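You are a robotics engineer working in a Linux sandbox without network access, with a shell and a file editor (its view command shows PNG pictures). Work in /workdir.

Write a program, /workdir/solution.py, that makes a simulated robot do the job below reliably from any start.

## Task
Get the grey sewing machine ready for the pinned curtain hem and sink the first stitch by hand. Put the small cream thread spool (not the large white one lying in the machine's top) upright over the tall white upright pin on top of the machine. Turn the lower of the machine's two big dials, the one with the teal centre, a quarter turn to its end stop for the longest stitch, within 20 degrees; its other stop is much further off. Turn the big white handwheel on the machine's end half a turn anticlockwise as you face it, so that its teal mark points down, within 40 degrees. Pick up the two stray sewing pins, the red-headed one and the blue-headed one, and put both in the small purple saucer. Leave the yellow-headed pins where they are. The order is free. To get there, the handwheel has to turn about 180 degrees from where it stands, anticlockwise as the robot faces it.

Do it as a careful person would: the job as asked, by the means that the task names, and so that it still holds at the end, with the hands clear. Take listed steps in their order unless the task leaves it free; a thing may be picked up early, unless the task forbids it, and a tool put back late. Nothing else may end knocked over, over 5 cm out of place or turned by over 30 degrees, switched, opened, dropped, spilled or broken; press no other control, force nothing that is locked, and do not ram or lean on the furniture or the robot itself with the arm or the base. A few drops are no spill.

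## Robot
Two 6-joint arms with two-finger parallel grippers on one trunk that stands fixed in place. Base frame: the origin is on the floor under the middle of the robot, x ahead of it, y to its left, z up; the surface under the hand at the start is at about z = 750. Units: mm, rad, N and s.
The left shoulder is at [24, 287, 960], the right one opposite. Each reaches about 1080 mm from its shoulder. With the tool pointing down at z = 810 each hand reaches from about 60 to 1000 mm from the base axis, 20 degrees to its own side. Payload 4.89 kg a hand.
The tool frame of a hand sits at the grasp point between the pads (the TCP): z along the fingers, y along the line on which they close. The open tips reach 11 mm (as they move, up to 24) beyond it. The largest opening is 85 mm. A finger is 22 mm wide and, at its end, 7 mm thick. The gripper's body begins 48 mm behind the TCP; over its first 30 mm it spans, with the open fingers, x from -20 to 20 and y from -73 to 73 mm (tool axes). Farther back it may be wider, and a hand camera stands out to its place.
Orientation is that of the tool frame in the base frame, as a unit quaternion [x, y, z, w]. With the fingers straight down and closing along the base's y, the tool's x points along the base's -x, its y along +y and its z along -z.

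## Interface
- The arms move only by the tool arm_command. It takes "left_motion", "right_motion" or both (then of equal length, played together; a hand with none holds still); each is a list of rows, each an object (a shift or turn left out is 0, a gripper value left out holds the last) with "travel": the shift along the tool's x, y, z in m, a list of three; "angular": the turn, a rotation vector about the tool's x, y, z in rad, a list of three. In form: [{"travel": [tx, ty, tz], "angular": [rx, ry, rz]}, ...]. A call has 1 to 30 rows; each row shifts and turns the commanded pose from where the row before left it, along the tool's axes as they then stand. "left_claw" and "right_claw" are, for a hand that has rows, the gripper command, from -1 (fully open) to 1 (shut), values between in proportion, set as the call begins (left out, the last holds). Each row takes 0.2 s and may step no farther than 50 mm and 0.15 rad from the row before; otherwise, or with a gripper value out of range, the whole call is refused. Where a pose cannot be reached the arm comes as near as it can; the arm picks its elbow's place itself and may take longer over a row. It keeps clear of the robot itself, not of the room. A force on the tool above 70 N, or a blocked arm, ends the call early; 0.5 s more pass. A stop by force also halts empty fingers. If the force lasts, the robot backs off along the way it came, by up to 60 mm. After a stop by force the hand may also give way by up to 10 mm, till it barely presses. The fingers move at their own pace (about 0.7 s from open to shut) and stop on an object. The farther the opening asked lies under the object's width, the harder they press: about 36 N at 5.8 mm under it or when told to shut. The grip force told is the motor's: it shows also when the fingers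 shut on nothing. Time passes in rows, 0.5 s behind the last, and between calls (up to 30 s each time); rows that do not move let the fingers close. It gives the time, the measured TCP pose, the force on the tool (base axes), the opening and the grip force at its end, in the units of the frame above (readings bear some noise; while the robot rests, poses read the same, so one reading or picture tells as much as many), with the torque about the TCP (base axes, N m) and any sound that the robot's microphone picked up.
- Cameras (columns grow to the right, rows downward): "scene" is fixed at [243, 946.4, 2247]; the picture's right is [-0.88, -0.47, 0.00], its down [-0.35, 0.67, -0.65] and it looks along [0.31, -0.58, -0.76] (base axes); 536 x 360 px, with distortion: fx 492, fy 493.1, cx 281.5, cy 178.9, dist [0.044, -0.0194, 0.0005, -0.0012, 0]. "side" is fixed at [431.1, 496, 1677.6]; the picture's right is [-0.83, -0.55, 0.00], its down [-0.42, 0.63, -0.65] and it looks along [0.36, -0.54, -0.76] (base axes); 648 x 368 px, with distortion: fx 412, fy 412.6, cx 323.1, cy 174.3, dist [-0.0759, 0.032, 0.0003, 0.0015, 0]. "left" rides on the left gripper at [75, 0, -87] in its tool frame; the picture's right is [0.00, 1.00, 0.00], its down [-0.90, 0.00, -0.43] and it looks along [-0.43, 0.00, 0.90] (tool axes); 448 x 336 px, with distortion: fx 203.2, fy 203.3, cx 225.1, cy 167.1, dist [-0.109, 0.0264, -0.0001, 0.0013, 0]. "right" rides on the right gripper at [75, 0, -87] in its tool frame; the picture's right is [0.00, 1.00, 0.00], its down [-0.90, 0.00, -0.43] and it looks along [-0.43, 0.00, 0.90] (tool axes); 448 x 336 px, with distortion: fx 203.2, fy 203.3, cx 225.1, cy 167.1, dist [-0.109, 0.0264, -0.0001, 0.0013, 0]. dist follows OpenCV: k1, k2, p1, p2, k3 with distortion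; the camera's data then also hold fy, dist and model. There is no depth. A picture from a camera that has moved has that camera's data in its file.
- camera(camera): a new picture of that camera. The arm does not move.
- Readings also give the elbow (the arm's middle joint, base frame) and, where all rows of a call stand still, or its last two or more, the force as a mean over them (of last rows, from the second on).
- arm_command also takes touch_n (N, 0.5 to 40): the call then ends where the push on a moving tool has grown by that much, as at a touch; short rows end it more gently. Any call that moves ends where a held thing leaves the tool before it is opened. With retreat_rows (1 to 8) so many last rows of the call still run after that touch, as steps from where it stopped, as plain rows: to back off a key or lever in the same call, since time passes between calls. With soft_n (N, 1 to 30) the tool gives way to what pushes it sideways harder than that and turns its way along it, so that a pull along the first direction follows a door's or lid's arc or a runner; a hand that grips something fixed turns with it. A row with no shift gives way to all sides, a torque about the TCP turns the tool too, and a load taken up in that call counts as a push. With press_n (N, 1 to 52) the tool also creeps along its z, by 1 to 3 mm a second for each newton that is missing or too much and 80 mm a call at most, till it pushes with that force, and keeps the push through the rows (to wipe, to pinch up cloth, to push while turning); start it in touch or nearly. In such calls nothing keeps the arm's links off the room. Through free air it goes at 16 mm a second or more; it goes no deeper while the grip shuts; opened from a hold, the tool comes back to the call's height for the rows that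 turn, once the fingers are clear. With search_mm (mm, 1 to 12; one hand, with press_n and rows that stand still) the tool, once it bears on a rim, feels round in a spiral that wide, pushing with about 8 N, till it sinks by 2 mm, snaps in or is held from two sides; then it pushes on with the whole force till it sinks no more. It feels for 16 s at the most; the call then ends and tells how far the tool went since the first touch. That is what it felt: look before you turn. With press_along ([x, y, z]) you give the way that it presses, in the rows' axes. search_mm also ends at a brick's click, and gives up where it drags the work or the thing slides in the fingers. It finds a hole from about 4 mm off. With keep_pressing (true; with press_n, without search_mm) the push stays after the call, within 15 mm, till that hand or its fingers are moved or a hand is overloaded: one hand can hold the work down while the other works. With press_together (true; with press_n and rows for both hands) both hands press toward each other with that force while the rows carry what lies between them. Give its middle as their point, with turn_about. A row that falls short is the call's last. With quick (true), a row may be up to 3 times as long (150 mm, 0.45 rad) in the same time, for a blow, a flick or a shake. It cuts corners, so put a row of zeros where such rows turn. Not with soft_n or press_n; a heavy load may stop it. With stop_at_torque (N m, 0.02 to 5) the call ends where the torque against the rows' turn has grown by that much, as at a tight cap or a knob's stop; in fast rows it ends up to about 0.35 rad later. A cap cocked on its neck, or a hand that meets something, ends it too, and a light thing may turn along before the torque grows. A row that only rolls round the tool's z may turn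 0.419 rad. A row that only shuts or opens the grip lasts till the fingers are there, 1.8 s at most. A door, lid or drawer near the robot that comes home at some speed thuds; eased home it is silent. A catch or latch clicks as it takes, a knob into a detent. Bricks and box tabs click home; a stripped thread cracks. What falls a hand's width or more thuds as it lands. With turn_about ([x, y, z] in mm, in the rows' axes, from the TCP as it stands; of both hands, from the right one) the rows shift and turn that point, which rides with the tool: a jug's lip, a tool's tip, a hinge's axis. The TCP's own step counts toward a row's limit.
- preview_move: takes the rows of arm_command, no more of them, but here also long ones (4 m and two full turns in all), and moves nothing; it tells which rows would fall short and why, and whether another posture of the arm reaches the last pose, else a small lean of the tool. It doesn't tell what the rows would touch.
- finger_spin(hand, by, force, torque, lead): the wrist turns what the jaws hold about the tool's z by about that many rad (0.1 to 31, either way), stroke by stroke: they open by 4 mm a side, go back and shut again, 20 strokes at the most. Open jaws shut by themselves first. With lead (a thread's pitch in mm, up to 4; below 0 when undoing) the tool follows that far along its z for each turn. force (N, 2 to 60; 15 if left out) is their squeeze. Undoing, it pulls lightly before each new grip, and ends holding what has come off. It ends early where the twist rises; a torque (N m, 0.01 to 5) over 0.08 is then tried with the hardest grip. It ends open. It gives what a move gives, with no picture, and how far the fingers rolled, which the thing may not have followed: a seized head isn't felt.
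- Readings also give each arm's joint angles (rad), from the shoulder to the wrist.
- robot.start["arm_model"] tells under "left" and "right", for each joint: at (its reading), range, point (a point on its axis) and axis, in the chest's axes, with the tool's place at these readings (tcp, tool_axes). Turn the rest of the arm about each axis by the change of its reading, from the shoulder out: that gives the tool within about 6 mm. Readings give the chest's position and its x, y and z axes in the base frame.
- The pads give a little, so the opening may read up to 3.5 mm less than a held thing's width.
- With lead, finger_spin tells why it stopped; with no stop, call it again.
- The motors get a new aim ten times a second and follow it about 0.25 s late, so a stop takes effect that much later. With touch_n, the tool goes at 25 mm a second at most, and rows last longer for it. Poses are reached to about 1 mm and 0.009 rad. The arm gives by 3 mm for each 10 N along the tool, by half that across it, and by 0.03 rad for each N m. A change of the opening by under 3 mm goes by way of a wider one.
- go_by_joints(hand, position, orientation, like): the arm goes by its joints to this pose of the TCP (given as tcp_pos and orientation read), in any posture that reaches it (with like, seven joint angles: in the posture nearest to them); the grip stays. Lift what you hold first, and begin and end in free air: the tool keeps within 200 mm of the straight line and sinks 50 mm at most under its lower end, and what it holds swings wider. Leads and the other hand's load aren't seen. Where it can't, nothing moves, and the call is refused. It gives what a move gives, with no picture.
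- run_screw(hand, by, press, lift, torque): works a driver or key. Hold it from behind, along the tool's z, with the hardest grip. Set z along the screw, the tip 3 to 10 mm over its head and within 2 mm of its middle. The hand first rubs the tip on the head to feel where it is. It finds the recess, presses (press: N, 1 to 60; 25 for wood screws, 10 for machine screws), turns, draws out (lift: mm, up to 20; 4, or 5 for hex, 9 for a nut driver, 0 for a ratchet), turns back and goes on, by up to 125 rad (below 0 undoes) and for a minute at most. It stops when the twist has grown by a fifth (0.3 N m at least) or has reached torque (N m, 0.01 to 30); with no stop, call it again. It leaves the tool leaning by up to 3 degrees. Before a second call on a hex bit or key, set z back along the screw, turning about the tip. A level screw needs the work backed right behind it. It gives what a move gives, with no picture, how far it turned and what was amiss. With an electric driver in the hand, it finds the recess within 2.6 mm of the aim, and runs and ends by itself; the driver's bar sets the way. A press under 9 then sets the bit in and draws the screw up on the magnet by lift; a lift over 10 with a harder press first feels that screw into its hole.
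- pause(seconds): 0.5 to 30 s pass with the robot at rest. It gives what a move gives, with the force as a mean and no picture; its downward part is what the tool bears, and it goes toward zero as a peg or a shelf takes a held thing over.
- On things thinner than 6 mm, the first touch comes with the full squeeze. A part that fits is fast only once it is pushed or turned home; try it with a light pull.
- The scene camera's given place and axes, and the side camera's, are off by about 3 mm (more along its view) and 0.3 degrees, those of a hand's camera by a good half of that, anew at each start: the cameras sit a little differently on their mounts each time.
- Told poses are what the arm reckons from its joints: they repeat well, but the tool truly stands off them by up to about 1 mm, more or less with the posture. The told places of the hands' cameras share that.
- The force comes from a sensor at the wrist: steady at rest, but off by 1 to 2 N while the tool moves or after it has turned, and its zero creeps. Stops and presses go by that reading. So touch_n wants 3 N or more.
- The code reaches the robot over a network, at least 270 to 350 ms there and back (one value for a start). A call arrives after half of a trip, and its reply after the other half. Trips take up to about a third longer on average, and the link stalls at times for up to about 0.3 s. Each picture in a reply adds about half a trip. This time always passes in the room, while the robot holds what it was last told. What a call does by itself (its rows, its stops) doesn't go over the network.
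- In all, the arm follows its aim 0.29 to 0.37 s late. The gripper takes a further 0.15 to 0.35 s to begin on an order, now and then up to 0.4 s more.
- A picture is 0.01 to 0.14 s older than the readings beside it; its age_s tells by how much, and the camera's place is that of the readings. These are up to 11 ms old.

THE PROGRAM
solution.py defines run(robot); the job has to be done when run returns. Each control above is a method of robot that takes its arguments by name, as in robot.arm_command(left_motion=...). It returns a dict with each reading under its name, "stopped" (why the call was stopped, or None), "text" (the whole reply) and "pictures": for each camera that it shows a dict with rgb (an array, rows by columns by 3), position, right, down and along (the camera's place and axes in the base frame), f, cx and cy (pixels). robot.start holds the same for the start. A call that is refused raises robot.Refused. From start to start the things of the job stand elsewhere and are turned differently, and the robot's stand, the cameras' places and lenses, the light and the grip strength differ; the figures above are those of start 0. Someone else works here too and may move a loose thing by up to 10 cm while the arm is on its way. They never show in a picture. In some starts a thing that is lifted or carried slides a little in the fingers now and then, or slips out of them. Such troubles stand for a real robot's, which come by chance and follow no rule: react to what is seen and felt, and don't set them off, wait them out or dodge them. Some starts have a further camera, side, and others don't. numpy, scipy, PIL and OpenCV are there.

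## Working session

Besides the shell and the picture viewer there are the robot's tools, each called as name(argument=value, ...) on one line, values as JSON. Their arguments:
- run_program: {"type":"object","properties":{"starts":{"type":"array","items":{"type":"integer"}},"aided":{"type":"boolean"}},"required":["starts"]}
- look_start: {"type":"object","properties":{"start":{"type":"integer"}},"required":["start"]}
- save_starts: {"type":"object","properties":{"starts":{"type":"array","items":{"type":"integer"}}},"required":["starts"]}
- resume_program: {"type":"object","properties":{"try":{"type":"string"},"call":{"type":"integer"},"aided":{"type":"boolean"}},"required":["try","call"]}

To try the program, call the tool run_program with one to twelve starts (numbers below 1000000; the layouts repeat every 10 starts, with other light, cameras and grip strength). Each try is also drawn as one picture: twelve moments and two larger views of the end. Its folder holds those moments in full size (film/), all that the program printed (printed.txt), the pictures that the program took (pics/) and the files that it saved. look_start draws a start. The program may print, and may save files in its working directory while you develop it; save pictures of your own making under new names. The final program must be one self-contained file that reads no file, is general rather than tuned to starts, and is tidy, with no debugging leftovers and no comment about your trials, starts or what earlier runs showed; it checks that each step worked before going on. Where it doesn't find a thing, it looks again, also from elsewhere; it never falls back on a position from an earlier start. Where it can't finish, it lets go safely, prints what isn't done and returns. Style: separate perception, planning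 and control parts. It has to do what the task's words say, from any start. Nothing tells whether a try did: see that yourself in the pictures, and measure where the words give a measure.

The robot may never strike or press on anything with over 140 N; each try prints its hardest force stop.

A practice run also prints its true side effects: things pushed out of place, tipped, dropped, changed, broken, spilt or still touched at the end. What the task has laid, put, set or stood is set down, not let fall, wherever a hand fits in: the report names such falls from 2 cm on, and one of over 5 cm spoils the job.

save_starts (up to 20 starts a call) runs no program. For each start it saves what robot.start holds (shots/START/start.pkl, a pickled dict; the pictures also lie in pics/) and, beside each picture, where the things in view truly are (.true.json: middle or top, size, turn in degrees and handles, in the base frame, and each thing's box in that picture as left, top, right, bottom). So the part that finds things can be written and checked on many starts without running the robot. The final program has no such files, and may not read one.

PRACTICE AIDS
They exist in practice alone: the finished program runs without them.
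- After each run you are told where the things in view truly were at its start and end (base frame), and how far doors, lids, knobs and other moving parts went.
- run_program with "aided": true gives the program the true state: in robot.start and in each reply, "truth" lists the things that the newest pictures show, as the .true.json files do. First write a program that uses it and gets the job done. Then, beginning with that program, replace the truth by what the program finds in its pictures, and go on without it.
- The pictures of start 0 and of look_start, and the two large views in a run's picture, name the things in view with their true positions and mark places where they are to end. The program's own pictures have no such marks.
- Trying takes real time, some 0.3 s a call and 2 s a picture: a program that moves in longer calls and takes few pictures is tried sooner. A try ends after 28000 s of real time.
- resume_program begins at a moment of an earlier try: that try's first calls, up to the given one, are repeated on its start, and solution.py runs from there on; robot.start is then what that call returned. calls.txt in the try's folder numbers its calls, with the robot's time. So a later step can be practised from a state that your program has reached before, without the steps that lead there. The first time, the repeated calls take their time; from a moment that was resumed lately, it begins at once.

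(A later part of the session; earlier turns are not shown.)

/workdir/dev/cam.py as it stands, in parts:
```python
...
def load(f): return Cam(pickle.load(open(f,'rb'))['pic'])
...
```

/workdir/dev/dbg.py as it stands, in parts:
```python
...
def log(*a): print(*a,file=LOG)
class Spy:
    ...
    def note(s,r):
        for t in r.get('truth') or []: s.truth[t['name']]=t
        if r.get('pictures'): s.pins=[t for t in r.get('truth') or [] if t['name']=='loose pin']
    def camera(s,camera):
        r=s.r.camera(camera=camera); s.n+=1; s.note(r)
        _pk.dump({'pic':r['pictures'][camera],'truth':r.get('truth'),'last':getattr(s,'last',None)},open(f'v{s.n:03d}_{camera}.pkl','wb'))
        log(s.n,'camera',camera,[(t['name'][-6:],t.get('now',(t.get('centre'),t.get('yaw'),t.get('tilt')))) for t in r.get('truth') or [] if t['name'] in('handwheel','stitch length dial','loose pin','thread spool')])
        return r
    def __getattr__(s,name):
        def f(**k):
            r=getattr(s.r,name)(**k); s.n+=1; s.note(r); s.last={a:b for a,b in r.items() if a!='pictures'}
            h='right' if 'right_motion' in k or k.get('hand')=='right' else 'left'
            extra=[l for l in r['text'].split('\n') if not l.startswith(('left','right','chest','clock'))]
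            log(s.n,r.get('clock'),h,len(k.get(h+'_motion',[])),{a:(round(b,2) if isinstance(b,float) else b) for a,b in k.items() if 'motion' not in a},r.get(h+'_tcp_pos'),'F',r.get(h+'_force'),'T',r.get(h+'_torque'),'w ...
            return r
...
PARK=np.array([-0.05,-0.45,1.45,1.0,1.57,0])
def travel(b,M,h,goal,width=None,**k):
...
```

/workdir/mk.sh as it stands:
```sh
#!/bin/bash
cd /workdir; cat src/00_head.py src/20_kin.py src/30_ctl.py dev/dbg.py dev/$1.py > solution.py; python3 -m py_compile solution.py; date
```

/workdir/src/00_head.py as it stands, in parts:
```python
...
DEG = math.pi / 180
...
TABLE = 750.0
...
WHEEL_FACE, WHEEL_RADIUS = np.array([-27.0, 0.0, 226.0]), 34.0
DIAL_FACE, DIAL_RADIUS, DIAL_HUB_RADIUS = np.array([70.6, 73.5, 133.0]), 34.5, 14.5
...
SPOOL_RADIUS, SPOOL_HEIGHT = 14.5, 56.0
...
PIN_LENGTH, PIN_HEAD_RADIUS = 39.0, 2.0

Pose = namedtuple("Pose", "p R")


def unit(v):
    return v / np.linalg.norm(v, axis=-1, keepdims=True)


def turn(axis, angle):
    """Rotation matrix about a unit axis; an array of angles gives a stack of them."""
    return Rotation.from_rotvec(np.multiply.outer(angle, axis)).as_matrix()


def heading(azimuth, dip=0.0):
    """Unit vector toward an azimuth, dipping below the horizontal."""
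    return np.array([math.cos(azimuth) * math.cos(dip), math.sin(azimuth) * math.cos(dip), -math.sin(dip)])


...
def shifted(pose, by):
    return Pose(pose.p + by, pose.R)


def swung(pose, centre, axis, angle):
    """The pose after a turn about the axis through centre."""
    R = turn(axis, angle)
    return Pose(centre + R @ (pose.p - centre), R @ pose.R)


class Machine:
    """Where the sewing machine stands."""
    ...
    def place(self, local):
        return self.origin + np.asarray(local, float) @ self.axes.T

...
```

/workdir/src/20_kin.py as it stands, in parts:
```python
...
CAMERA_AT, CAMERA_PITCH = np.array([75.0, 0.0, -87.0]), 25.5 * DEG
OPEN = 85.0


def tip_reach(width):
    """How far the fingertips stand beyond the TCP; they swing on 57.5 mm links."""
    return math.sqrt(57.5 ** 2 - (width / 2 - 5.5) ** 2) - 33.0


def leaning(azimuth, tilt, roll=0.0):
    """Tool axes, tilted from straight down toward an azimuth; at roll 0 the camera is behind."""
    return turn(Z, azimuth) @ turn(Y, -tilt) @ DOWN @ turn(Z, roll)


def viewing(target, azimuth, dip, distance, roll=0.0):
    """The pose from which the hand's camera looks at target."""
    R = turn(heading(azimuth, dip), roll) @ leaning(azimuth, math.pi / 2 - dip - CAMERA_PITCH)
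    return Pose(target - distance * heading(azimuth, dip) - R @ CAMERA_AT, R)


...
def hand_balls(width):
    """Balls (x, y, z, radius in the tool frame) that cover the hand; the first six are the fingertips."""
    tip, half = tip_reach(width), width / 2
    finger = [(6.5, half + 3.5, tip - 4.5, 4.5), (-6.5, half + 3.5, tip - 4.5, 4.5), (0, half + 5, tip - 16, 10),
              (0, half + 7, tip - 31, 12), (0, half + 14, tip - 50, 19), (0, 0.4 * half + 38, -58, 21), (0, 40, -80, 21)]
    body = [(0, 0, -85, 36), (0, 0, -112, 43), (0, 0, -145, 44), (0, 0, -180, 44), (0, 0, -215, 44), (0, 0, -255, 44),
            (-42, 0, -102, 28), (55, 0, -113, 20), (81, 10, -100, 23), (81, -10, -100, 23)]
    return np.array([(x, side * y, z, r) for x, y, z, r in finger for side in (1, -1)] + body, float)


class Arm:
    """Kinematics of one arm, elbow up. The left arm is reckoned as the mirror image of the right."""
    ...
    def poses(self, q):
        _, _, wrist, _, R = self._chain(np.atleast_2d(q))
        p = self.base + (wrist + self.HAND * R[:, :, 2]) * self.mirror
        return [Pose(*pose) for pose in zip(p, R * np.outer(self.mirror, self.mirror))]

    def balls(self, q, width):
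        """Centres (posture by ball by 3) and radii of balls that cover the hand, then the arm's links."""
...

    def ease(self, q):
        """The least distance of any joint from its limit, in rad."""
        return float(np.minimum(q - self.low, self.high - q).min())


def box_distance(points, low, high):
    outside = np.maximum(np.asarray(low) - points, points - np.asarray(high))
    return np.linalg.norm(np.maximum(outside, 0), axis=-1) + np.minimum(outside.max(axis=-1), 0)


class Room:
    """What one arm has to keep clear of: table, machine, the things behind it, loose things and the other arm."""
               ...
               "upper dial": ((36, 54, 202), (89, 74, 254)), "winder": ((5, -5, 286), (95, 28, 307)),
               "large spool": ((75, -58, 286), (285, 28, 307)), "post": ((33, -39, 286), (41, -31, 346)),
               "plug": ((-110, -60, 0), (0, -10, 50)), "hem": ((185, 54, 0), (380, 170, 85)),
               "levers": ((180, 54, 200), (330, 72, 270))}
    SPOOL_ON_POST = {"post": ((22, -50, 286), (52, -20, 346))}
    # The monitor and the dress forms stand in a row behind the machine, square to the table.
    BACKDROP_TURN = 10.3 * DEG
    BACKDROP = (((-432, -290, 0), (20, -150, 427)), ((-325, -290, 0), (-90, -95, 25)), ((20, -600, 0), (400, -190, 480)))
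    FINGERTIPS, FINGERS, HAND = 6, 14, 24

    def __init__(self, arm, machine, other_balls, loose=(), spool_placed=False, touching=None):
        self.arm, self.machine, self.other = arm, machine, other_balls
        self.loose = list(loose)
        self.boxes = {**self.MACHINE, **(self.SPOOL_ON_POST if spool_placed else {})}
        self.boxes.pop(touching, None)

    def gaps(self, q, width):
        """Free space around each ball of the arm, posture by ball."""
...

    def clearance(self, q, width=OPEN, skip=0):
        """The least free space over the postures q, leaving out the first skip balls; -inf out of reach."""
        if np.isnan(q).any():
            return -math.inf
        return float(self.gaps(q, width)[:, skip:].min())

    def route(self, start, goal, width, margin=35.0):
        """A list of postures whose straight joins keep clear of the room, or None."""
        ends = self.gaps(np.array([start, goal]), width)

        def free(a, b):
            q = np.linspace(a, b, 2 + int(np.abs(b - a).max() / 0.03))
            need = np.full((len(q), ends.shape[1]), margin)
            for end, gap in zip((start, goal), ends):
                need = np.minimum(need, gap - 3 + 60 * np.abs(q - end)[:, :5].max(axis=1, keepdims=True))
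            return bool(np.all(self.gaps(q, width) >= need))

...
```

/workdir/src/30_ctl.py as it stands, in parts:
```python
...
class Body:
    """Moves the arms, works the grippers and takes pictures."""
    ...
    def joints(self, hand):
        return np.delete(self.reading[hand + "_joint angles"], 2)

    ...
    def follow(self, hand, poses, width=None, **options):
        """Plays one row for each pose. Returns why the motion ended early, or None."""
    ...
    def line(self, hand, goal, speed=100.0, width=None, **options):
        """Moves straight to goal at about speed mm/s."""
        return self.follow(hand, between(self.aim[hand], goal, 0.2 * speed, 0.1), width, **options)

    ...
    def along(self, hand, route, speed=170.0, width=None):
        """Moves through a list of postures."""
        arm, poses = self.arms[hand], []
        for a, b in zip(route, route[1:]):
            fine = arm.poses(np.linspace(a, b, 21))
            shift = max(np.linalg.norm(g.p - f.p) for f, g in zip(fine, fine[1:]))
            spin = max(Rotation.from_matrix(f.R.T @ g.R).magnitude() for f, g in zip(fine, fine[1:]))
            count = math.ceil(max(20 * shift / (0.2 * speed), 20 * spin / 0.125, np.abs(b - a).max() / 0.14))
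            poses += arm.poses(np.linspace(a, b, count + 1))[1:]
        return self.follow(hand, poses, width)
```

View /workdir/tmp/z.png

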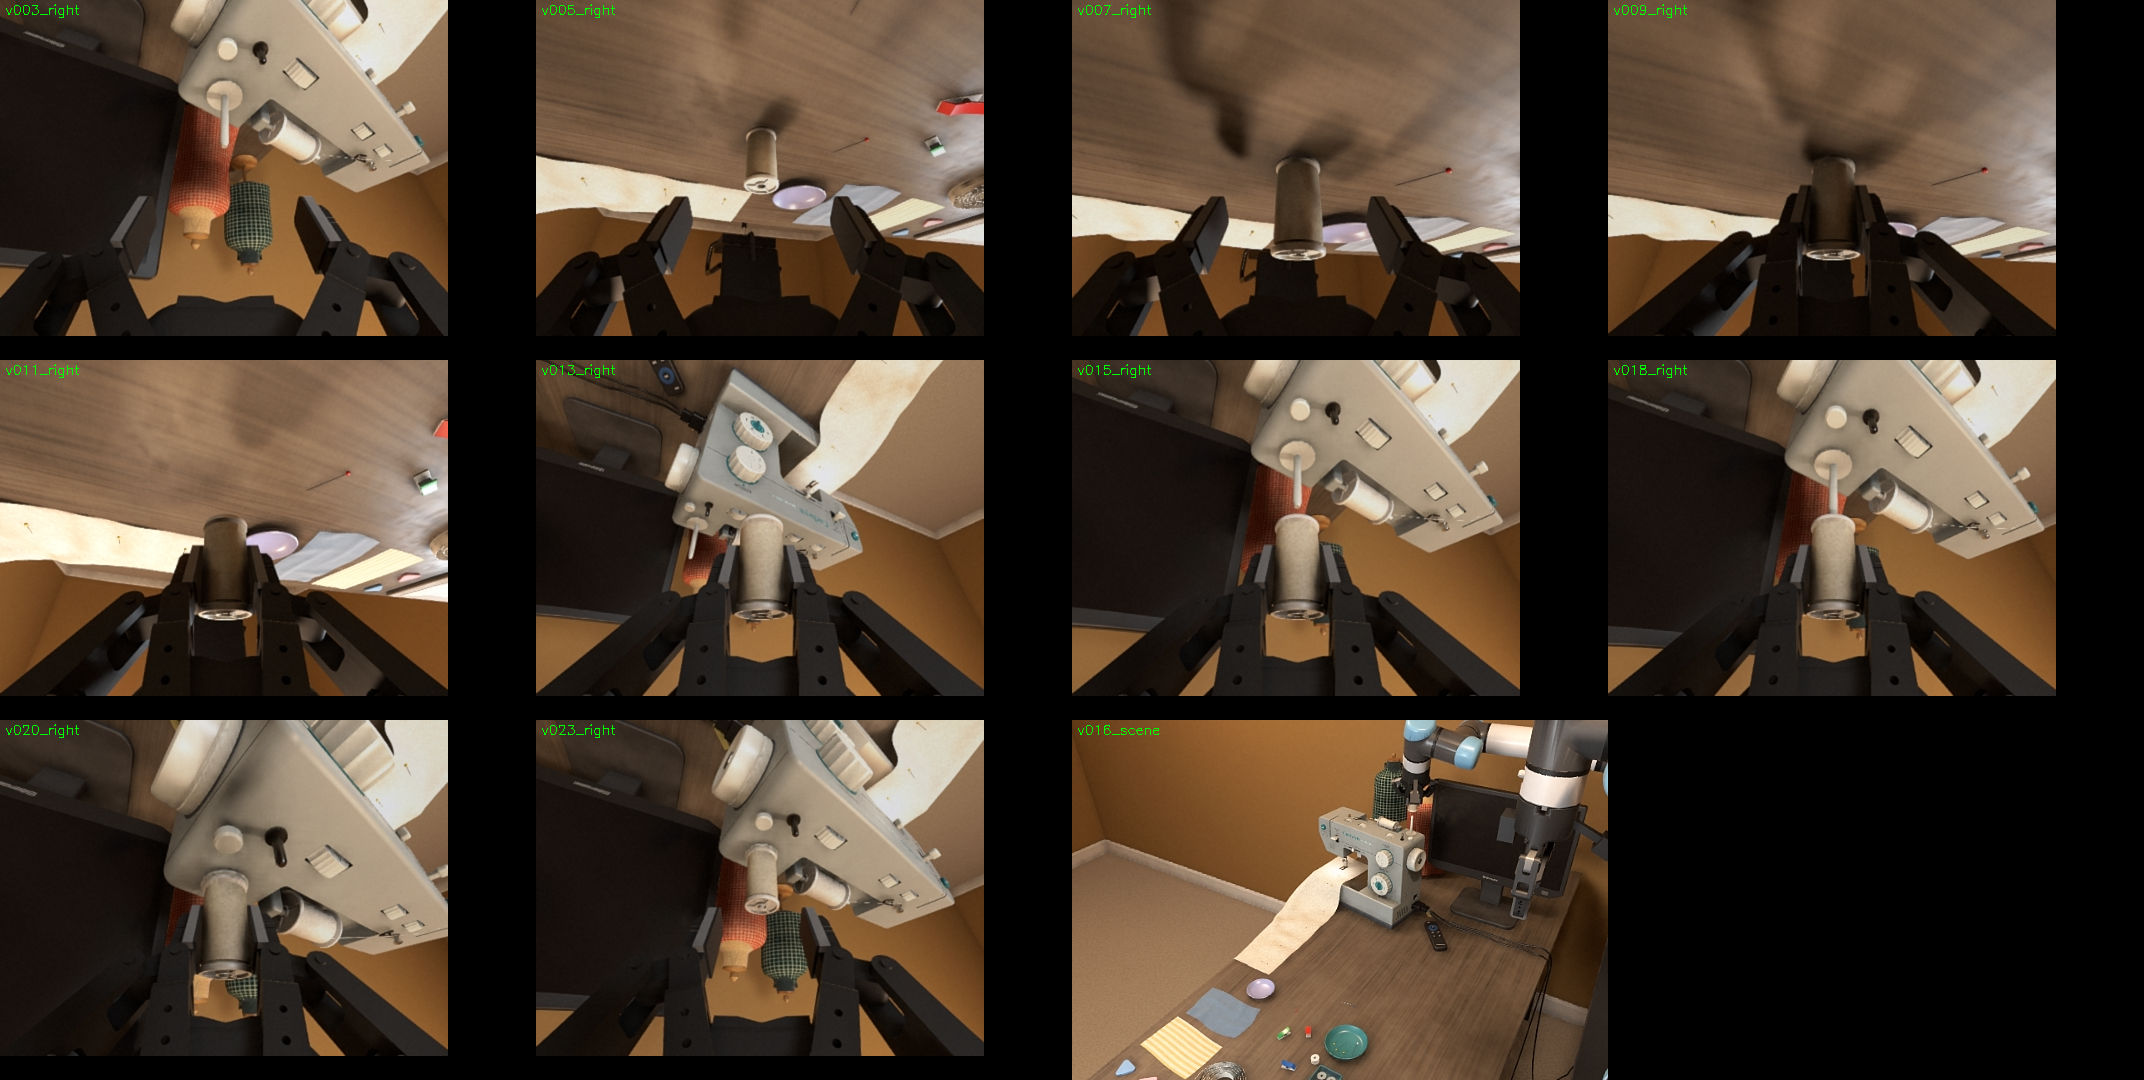

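View /workdir/tmp/z2.png

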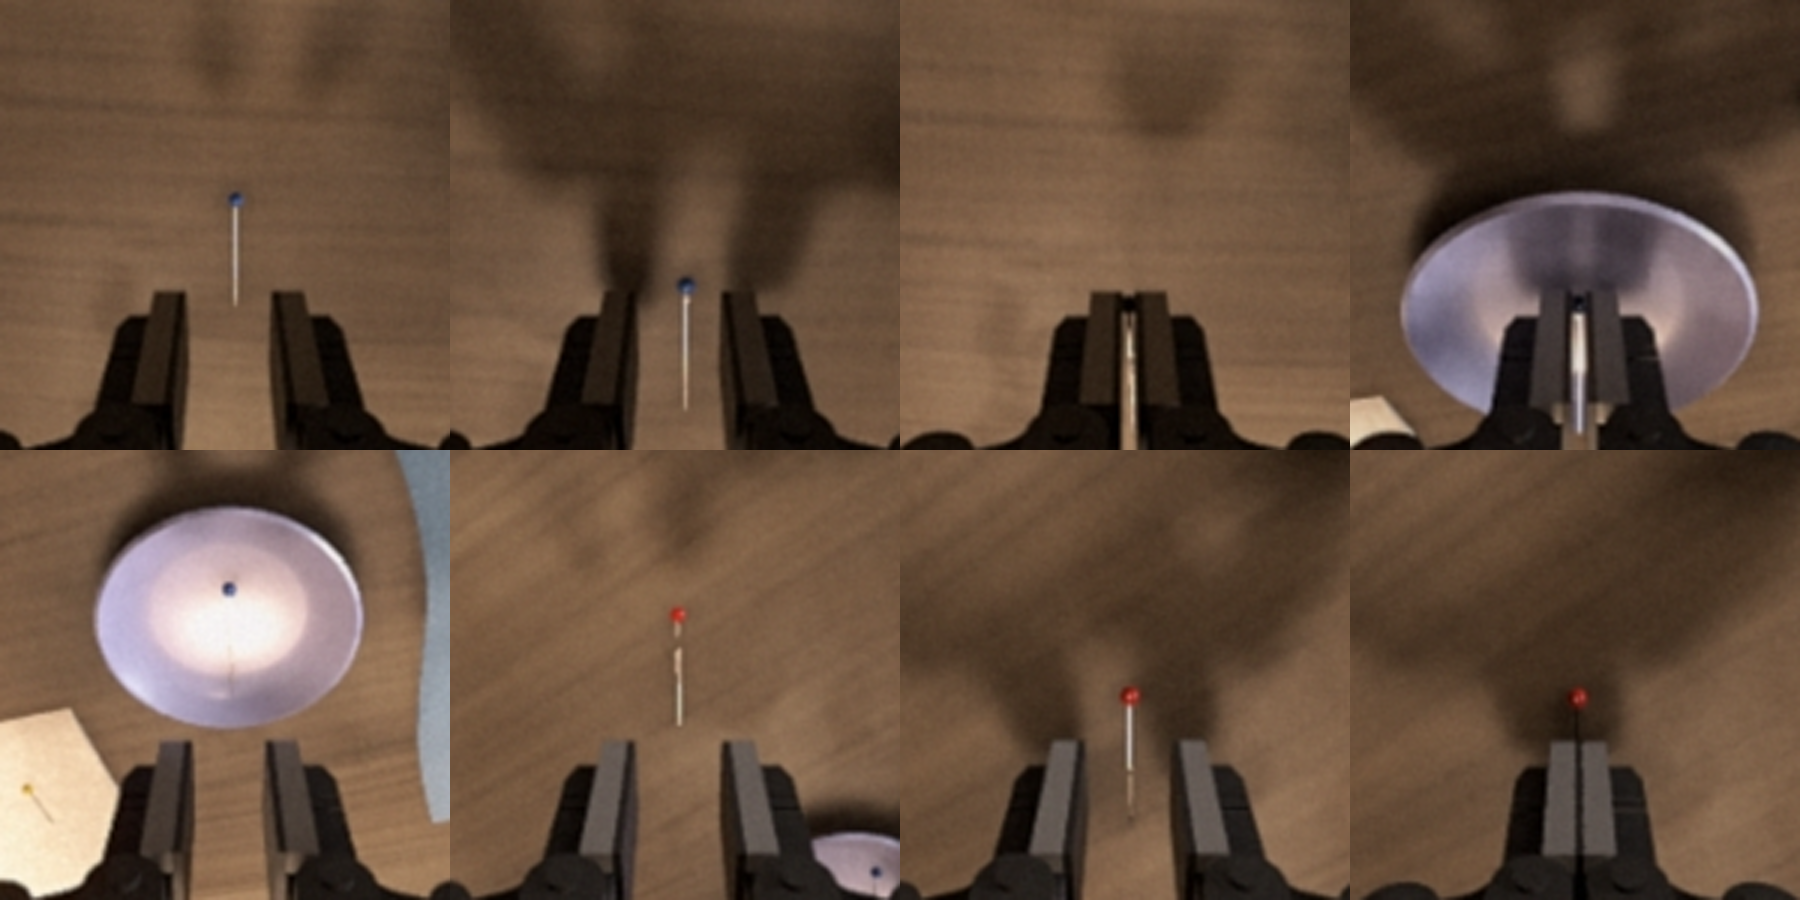

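```bash
cd /workdir; python3 - <<'E'
s=open('src/20_kin.py').read()
a=s.index("    def clearance(self, q"); b=s.index("    def route(self")
s=s[:a]+'''    def slack(self, poses, width, finger_gap=2.0):
        """By how much a run of poses keeps more than the needed distance; -inf if the arm can't follow it."""
        q = self.arm.joints(poses)
        if np.isnan(q).any() or np.abs(np.diff(q, axis=0)).max(initial=0) > 1.2:
            return -math.inf
        gap = self.gaps(q, width).min(axis=0)
        return min(gap[:self.FINGERS].min() - finger_gap, gap[self.FINGERS:self.HAND].min() - 8, gap[self.HAND:].min() - 20)

    def choose(self, options, width, finger_gap=2.0):
        """The cheapest Option that the arm can follow; tight spots and joints near their limits cost extra."""
        best = None
        for option in sorted(options, key=lambda option: option.cost):
            if best is not None and option.cost >= best.cost:
                break
            slack = self.slack(option.poses, width, finger_gap)
            if slack >= 0:
                ease = self.arm.ease(self.arm.joints(option.poses))
                cost = option.cost + 0.5 * max(0.0, 10 - slack) + 60 * max(0.0, 0.15 - ease)
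                if best is None or cost < best.cost:
                    best = Option(cost, option.poses)
        return best

'''+s[b:]
s=s.replace("FINGERTIPS, FINGERS, HAND = 6, 14, 24","FINGERS, HAND = 14, 24")
s=s.replace("OPEN = 85.0\n","OPEN = 85.0\n\nOption = namedtuple(\"Option\", \"cost poses\")\n")
s=s.replace("; the first six are the fingertips","; the fingers' come first")
s=s.replace("gap - 3 + 60 * np.abs(q - end)[:, :5].max(axis=1, keepdims=True)","gap - 3 + 40 * np.abs(q - end)[:, :3].max(axis=1, keepdims=True)")
s=s.replace("margin=35.0","margin=28.0")
open('src/20_kin.py','w').write(s)
s=open('src/30_ctl.py').read()
s=s.replace("""        arm, poses = self.arms[hand], []
""","""        arm, poses = self.arms[hand], []
        self.aim[hand] = self.pose(hand)
""")
open('src/30_ctl.py','w').write(s)
s=open('src/00_head.py').read()
s=s.replace('Pose = namedtuple("Pose", "p R")','Pose = namedtuple("Pose", "p R")\nSpool = namedtuple("Spool", "centre axis")  # the axis points from its foot to its top\nPin = namedtuple("Pin", "head shaft")  # the shaft points from its head to its point')
open('src/00_head.py','w').write(s)
E
cat > src/25_plan.py <<'E'
def in_hand(pose, thing):
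    """A spool or pin, restated in the tool frame."""
    return type(thing)(pose.R.T @ (thing[0] - pose.p), pose.R.T @ thing[1])


def in_room(pose, thing):
    return type(thing)(pose.p + pose.R @ thing[0], pose.R @ thing[1])


def view_options(target, azimuth, dip, distance, leeway=45):
    """Camera poses on target, the cheaper the nearer to the wished one (angles in degrees)."""
    steps = [step for step in (0, -10, 10, -20, 20, -32, 32, -45, 45) if abs(step) <= leeway]
    return [Option(0.5 * abs(aside) + abs(lower) + 0.2 * back,
                   [viewing(target, (azimuth + aside) * DEG, (dip + lower) * DEG, distance + back)])
            for aside, lower, back in itertools.product(steps, steps, (0, 40, 90)) if 0 <= dip + lower <= 90]


def knob_grip(face, outward, tilt, clock, depth):
    """Grip across a knob's rim that reaches depth behind its face.

    The hand leans off the knob's axis by tilt, toward the clock angle (clockwise from the top).
    """
    z, y = -math.cos(tilt) * outward - math.sin(tilt) * Z, np.cross(outward, Z)
    tip = tip_reach(2 * DIAL_RADIUS)
    out = (tip - 4.5) * math.cos(tilt) + 6.5 * math.sin(tilt) + 4.5 - depth
    pose = Pose(face + out * outward + (tip - 9) * math.sin(tilt) * Z, np.column_stack([np.cross(y, z), y, z]))
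    return swung(pose, face, -outward, clock)


def plan_strokes(room, face, outward, depth, angle):
    """How to turn a knob clockwise by angle in the fewest strokes: (tilt, first clock angle, stroke), or None."""
    clocks, plans = np.arange(-180, 181, 3) * DEG, []
    for tilt in np.array([0, 8, 15, 22, 30, 35, 40, 45, 52, 60]) * DEG:
        grips = [knob_grip(face, outward, tilt, clock, depth) for clock in clocks]
        usable = [room.slack([grip, shifted(grip, 30 * outward)], 80.0) >= 0 for grip in grips]
        for good, run in itertools.groupby(zip(usable, clocks), key=lambda pair: pair[0]):
            run = [clock for _, clock in run]
            span = run[-1] - run[0]
            if good and span > 4 * DEG:
                strokes = math.ceil(abs(angle) / span)
                stroke, spare = angle / strokes, span - abs(angle) / strokes
                reserve = min(spare / 2, 15 * DEG)
                middle = np.clip(-stroke / 2, run[0] + abs(stroke) / 2 + reserve, run[-1] - abs(stroke) / 2 - reserve)
                plans.append((strokes + 0.5 * tilt - 15 * min(reserve, 5 * DEG), tilt, middle - stroke / 2, stroke))
    return min(plans)[1:] if plans else None


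def spool_grips(spool, tilt):
    """Ways (above, on it, lifted) to take the spool so that the tool leans by tilt once the spool is upright."""
    if spool.axis[2] > 0.7:
        turns = [(0.0, leaning(azimuth * DEG, tilt)) for azimuth in range(-90, 91, 5)]
    else:
        toward_foot = math.atan2(-spool.axis[1], -spool.axis[0])
        turns = [(0.0, leaning(toward_foot, math.pi / 2 - abs(tilt), math.pi if tilt > 0 else 0.0))]
    options = []
    for cost, R in turns:
        grip = Pose(spool.centre + 4 * spool.axis - 9 * R[:, 2], R)
        lowest = grip.p[2] + tip_reach(2 * SPOOL_RADIUS) * R[2, 2] - 11 * abs(R[2, 0])
        grip = shifted(grip, max(0.0, TABLE + 4 - lowest) * Z)
        options.append(Option(cost, [shifted(grip, -70 * R[:, 2]), grip, shifted(grip, -50 * R[:, 2])]))
    return options


def spool_settings(held, foot, rise):
    """Ways (above, down, withdrawn) to stand the held spool upright on foot."""
    upright = Rotation.align_vectors([Z, Y], [held.axis, Y], weights=[np.inf, 1])[0].as_matrix()
    options = []
    for azimuth in range(-180, 180, 5):
        R = turn(Z, azimuth * DEG) @ upright
        down = Pose(foot + SPOOL_HEIGHT / 2 * Z - R @ held.centre, R)
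        options.append(Option(0.0, [shifted(down, rise * Z), down, shifted(down, -65 * R[:, 2])]))
    return options


def pin_grips(pin):
    """Ways (above, on the table) to pinch a pin's head between the very fingertips."""
    options, along = [], math.atan2(pin.shaft[1], pin.shaft[0])
    for flip, skew, tilt in itertools.product((0, 180), (0, -15, 15, -30, 30, -45, 45), range(-40, 41, 5)):
        R = leaning(along + (flip + skew) * DEG, tilt * DEG)
        # The head goes to the pad's low corner, or, with a level pad, to the side where the shaft leaves it.
        inset = min(6.0, 0.75 / math.tan(abs(tilt) * DEG) - 0.75 * math.tan(abs(tilt) * DEG)) if tilt else 6.0
        side = np.sign(tilt) if tilt else np.sign(pin.shaft @ R[:, 0])
        corner = pin.head - PIN_HEAD_RADIUS * Z + side * inset * unit(R[:, 0] * [1, 1, 0])
        grip = Pose(corner - R @ [11 * side, 0, tip_reach(10.0)], R)
        options.append(Option(abs(tilt) + 0.25 * abs(skew) + flip / 60, [shifted(grip, -45 * R[:, 2]), grip]))
    return options


def pin_releases(held, saucer):
    """Ways (above, low in the saucer) to let a held pin go over the saucer's middle."""
    options, point = [], held.head + PIN_LENGTH * held.shaft
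    ends = np.array([[11, 0, tip_reach(10.0)], [-11, 0, tip_reach(10.0)], point])
    for azimuth, tilt in itertools.product(range(-180, 180, 15), range(-50, 51, 5)):
        R = leaning(azimuth * DEG, tilt * DEG)
        p = saucer - R @ (0.6 * held.head + 0.4 * point)
        p[2] = TABLE + 10 - (ends @ R.T)[:, 2].min()
        fall = (p + R @ (held.head + point) / 2)[2] - TABLE - 5
        options.append(Option(fall + 0.1 * abs(tilt), [Pose(p - 45 * R[:, 2], R), Pose(p, R)]))
    return options


E
python3 - <<'E'
s=open('/workdir/src/20_kin.py').read()
s=s.replace('''    def choose(self, options, width, finger_gap=2.0):
        """The cheapest Option that the arm can follow; tight spots and joints near their limits cost extra."""
        best = None
        for option in sorted(options, key=lambda option: option.cost):
            if best is not None and option.cost >= best.cost:
                break
            slack = self.slack(option.poses, width, finger_gap)
            if slack >= 0:
                ease = self.arm.ease(self.arm.joints(option.poses))
                cost = option.cost + 0.5 * max(0.0, 10 - slack) + 60 * max(0.0, 0.15 - ease)
                if best is None or cost < best.cost:
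                    best = Option(cost, option.poses)
        return best
''','''    def choose(self, options, width, finger_gap=2.0):
        """The cheapest Option that the arm can follow, or None; tight spots and strained postures cost extra."""
        q = self.arm.joints([pose for option in options for pose in option.poses]).reshape(len(options), -1, 6)
        costs = np.array([option.cost for option in options]) + self.arm.strain(q).max(axis=1)
        best = None
        for index in np.argsort(costs):
            if np.isnan(costs[index]) or (best is not None and costs[index] >= best.cost):
                break
            slack = self.slack(options[index].poses, width, finger_gap)
            cost = costs[index] + 0.5 * max(0.0, 12 - slack)
            if slack >= 0 and (best is None or cost < best.cost):
                best = Option(cost, options[index].poses)
        return best
''')
a=s.index("    def ease(self"); b=s.index("def box_distance")
s=s[:a]+'''    def strain(self, q):
        """A cost for postures with a joint near its limit or a far-turned wrist."""
        to_limit = np.minimum(q - self.low, self.high - q).min(axis=-1)
        return 50 * np.maximum(0, 0.15 - to_limit) + np.abs(q[..., 5]) + np.abs(q[..., 4] - math.pi / 2)


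'''+s[b:]
open('/workdir/src/20_kin.py','w').write(s)
s=open('/workdir/dev/dbg.py').read()
s=s.replace("r['stopped'],extra)","(r['stopped'] or '').split(';')[0][15:],[e for e in extra if not e.startswith('stopped')] or '')")
s=s.replace("[(t['name'][-6:],t.get('now',(t.get('centre'),t.get('yaw'),t.get('tilt')))) for t in r.get('truth') or [] if t['name'] in('handwheel','stitch length dial','loose pin','thread spool')]","[(t['name'][-5:],t.get('centre'),t.get('yaw'),t.get('tilt')) for t in r.get('truth') or [] if t['name'] in('small saucer','thread spool') or t in s.pins]")
s=s.replace("if t['name']=='loose pin']","if t['name']=='loose pin' and np.hypot(*(np.subtract(t['centre'],s.truth['handwheel']['pivot'])[:2]-[-97,556]))>52]")
open('/workdir/dev/dbg.py','w').write(s)
E
cat > dev/e5.py <<'E'
def run(robot):
    robot=Spy(robot); b=Body(robot); T=robot.truth
    M=Machine(*T['handwheel']['pivot'][:2],-.18)
    rng=np.random.default_rng(int(b.pose('left').p[0]*10))
    def room(h,**k):
        o='left' if h=='right' else 'right'
        return Room(b.arms[h],M,b.arms[o].balls(b.joints(o),85),**k)
    def see(h,tag,target,az,dip,d,**k):
        o=room(h,**k).choose(view_options(target,az,dip,d),85,15)
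        travel(b,M,h,o.poses[0],width=85,**k); log('#',tag,robot.n+1); b.look(h)
    def look(h,tag): log('#',tag,robot.n+1); b.look(h)
    def bearing(h,p): d=p-b.arms[h].base; return math.atan2(d[1],d[0])/DEG
    travel(b,M,'right',PARK)
    see('left','overview',M.place([40,30,190]),-45,25,330)
    pins={}
    for u,v in[(0,260),(-30,460)]:
        t=M.place([u,v,0]); see('left','survey',t,bearing('left',t),75,240)
    travel(b,M,'left',PARK); look('scene','scene')
    h='right'
    for k in range(2):
        c=np.array(T['thread spool']['centre'])
        see(h,'spooltop',c+20*Z,bearing(h,c),60,170)
        if np.linalg.norm(c-T['thread spool']['centre'])<3: break
    seat=np.array(T['upright spool pin']['top'])
    for k in range(3):
        S=Spool(np.array(T['thread spool']['centre']),Z)
        for tilt in(30,35,38):
            g=room(h).choose(spool_grips(S,tilt*DEG),60)
            if g: break
        if not g: break
        travel(b,M,h,g.poses[0],width=70); look(h,'spoolpre')
        if np.linalg.norm(S.centre-T['thread spool']['centre'])<3: break
    if g:
      try:
        b.line(h,g.poses[1],60); b.grip(h,0); held=in_hand(b.pose(h),S)
        assert not b.line(h,g.poses[2]); look(h,'lifted')
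        o=room(h,touching='post').choose(spool_settings(held,seat,72),50)
        travel(b,M,h,shifted(o.poses[0],130*M.v+10*Z-60*M.u)); assert not b.line(h,o.poses[0]); look(h,'hover')
        b.aim[h]=b.pose(h)
        e=heading(rng.uniform(0,6.28))*rng.choice([1,1.5,2,3]); log('offset',e.round(1),np.linalg.norm(e))
        b.line(h,shifted(o.poses[1],61*Z+e)); look(h,'hover2')
        b.line(h,shifted(o.poses[1],-3*Z+e),20,touch_n=4)
        if b.pose(h).p[2]>o.poses[1].p[2]+10:
            log('stuck',b.pose(h).p-o.poses[1].p)
            b.follow(h,[b.aim[h]]*3,press_n=6,search_mm=5,press_along=(-b.aim[h].R.T@Z).tolist()); log('after',b.pose(h).p-o.poses[1].p)
        b.grip(h,50); b.line(h,o.poses[2]); look(h,'placed')
      except AssertionError as e:
        log('LOST',e); robot.pause(seconds=3); look(h,'lost'); look('scene','lost')
    travel(b,M,h,PARK,width=85,spool_placed=True)
    h='left'
    see(h,'dial',M.place(DIAL_FACE),-70,20,190)
    see(h,'wheel',M.place(WHEEL_FACE),-20,10,190)
    for u,v in[(0,260),(-30,460),(-130,340),(80,390)]:
        t=M.place([u,v,0]); see('left','survey2',t,bearing('left',t),70,190)
        for t in robot.pins: pins[t['yaw']]=t
        if len(pins)>=2: break
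    log('pins',[(t['centre'],t['yaw']) for t in pins.values()])
    def PIN(t): s=-heading(t['yaw']*DEG); return Pin(np.array([*t['centre'][:2],752])-18.5*s,s)
    for t in list(pins.values())[:2]:
      try:
        c=np.array(T['small saucer']['centre']); see(h,'saucer',c,bearing(h,c),65,170)
        see(h,'pintop',PIN(t).head,bearing(h,PIN(t).head),65,160)
        for k in range(3):
            g=room(h).choose(pin_grips(PIN(t)),20,-3); assert g,'reach'
            travel(b,M,h,g.poses[0],width=18); look(h,'pinpre')
            t2=min(robot.pins or [t],key=lambda a:np.linalg.norm(np.subtract(a['centre'],t['centre'])))
            if t2['centre']==t['centre']: break
            t=t2
        log('tilt',math.acos(-g.poses[0].R[2,2])/DEG,'cost',g.cost)
        b.aim[h]=b.pose(h)
        b.line(h,shifted(g.poses[1],5*Z)); b.line(h,shifted(g.poses[1],-4*Z),5,touch_n=3)
        log('touch',(b.pose(h).p-g.poses[1].p).round(1))
        b.line(h,shifted(b.aim[h],0.3*Z)); b.grip(h,0); held=in_hand(b.pose(h),PIN(t))
        assert not b.line(h,g.poses[0],60)
        o=room(h).choose(pin_releases(held,np.array(T['small saucer']['centre'])),20)
        travel(b,M,h,o.poses[0]); look(h,'oversaucer')
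        o=room(h).choose(pin_releases(held,np.array(T['small saucer']['centre'])),20)
        assert not b.line(h,o.poses[1],25,touch_n=3); b.grip(h,14); b.line(h,o.poses[0])
      except AssertionError as e:
        log('LOST',e); look(h,'lost'); b.line(h,shifted(b.pose(h),-40*b.pose(h).R[:,2]))
    c=np.array(T['small saucer']['centre']); see(h,'saucer',c,bearing(h,c),65,170)
E
sed -i 's#src/20_kin.py#src/20_kin.py src/25_plan.py#' mk.sh; ./mk.sh e5
cat > dev/fake.py <<'E'
# a kinematic stand-in for the robot, to catch plain errors before a real try
import pickle,json,glob,numpy as np
from scipy.spatial.transform import Rotation
class Fake:
    class Refused(Exception): pass
    def __init__(s,m,n,pins):
        s.m=m; s.start=pickle.load(open(f'/workdir/shots/{n}/start.pkl','rb'))
        s.start['truth']=json.load(open(f'/workdir/shots/{n}/pics/000_scene.true.json'))['things']+[{'name':'loose pin','centre':[x,y,751],'yaw':w} for x,y,w in pins]
        s.r=dict(s.start); s.arms={h:m.Arm(h,s.start) for h in m.HANDS}
    def camera(s,camera): return dict(s.r,pictures=s.start['pictures'])
    def pause(s,seconds): return dict(s.r)
    def arm_command(s,**k):
        for h in s.m.HANDS:
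            if h+'_motion' not in k: continue
            p=np.array(s.r[h+'_tcp_pos']); R=Rotation.from_quat(s.r[h+'_orientation']).as_matrix()
            assert 1<=len(k[h+'_motion'])<=30
            for row in k[h+'_motion']:
                assert np.linalg.norm(row['travel'])<=.05 and np.linalg.norm(row['angular'])<=.15
                p=p+R@row['travel']*1000; R=R@Rotation.from_rotvec(row['angular']).as_matrix(); s.r['clock']+=.2
            a=s.arms[h]; lo,hi=a.low,a.high; a.low,a.high=lo-.1,hi+.1; q=a.joints([s.m.Pose(p,R)])[0]; a.low,a.high=lo,hi; assert not np.isnan(q).any()
            s.r.update({h+'_tcp_pos':p.round(1).tolist(),h+'_orientation':Rotation.from_matrix(R).as_quat().tolist(),h+'_joint angles':np.insert(q,2,0).tolist()})
            if h+'_claw' in k: s.r[h+'_width']=(1-k[h+'_claw'])*42.5
        s.r['clock']+=1
        return dict(s.r,pictures={},text='')
E
cat > tmp/t.py <<'E'
import sys,os,time; sys.path[:0]=['/workdir','/workdir/dev']; os.makedirs('/tmp/fk',exist_ok=True); os.chdir('/tmp/fk')
import solution as m, fake
for n in range(10):
    t=time.time(); f=fake.Fake(m,n,[(832,125,148),(714,46,-100)]); m.run(f); print(n,f.r['clock'],time.time()-t)
E
python3 tmp/t.py; grep -a -c LOST /tmp/fk/log.txt
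```

```text
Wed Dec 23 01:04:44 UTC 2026
0 114.00000000000061 0.49278950691223145
1 115.20000000000063 0.4829692840576172
2 124.20000000000076 0.5565526485443115
3 115.60000000000063 0.5003962516784668
4 116.60000000000065 0.456514835357666
5 117.80000000000065 0.4694526195526123
6 117.60000000000066 0.47814202308654785
7 113.20000000000068 0.3944079875946045
8 114.00000000000061 0.4988839626312256
9 118.00000000000067 0.4546504020690918
1
```

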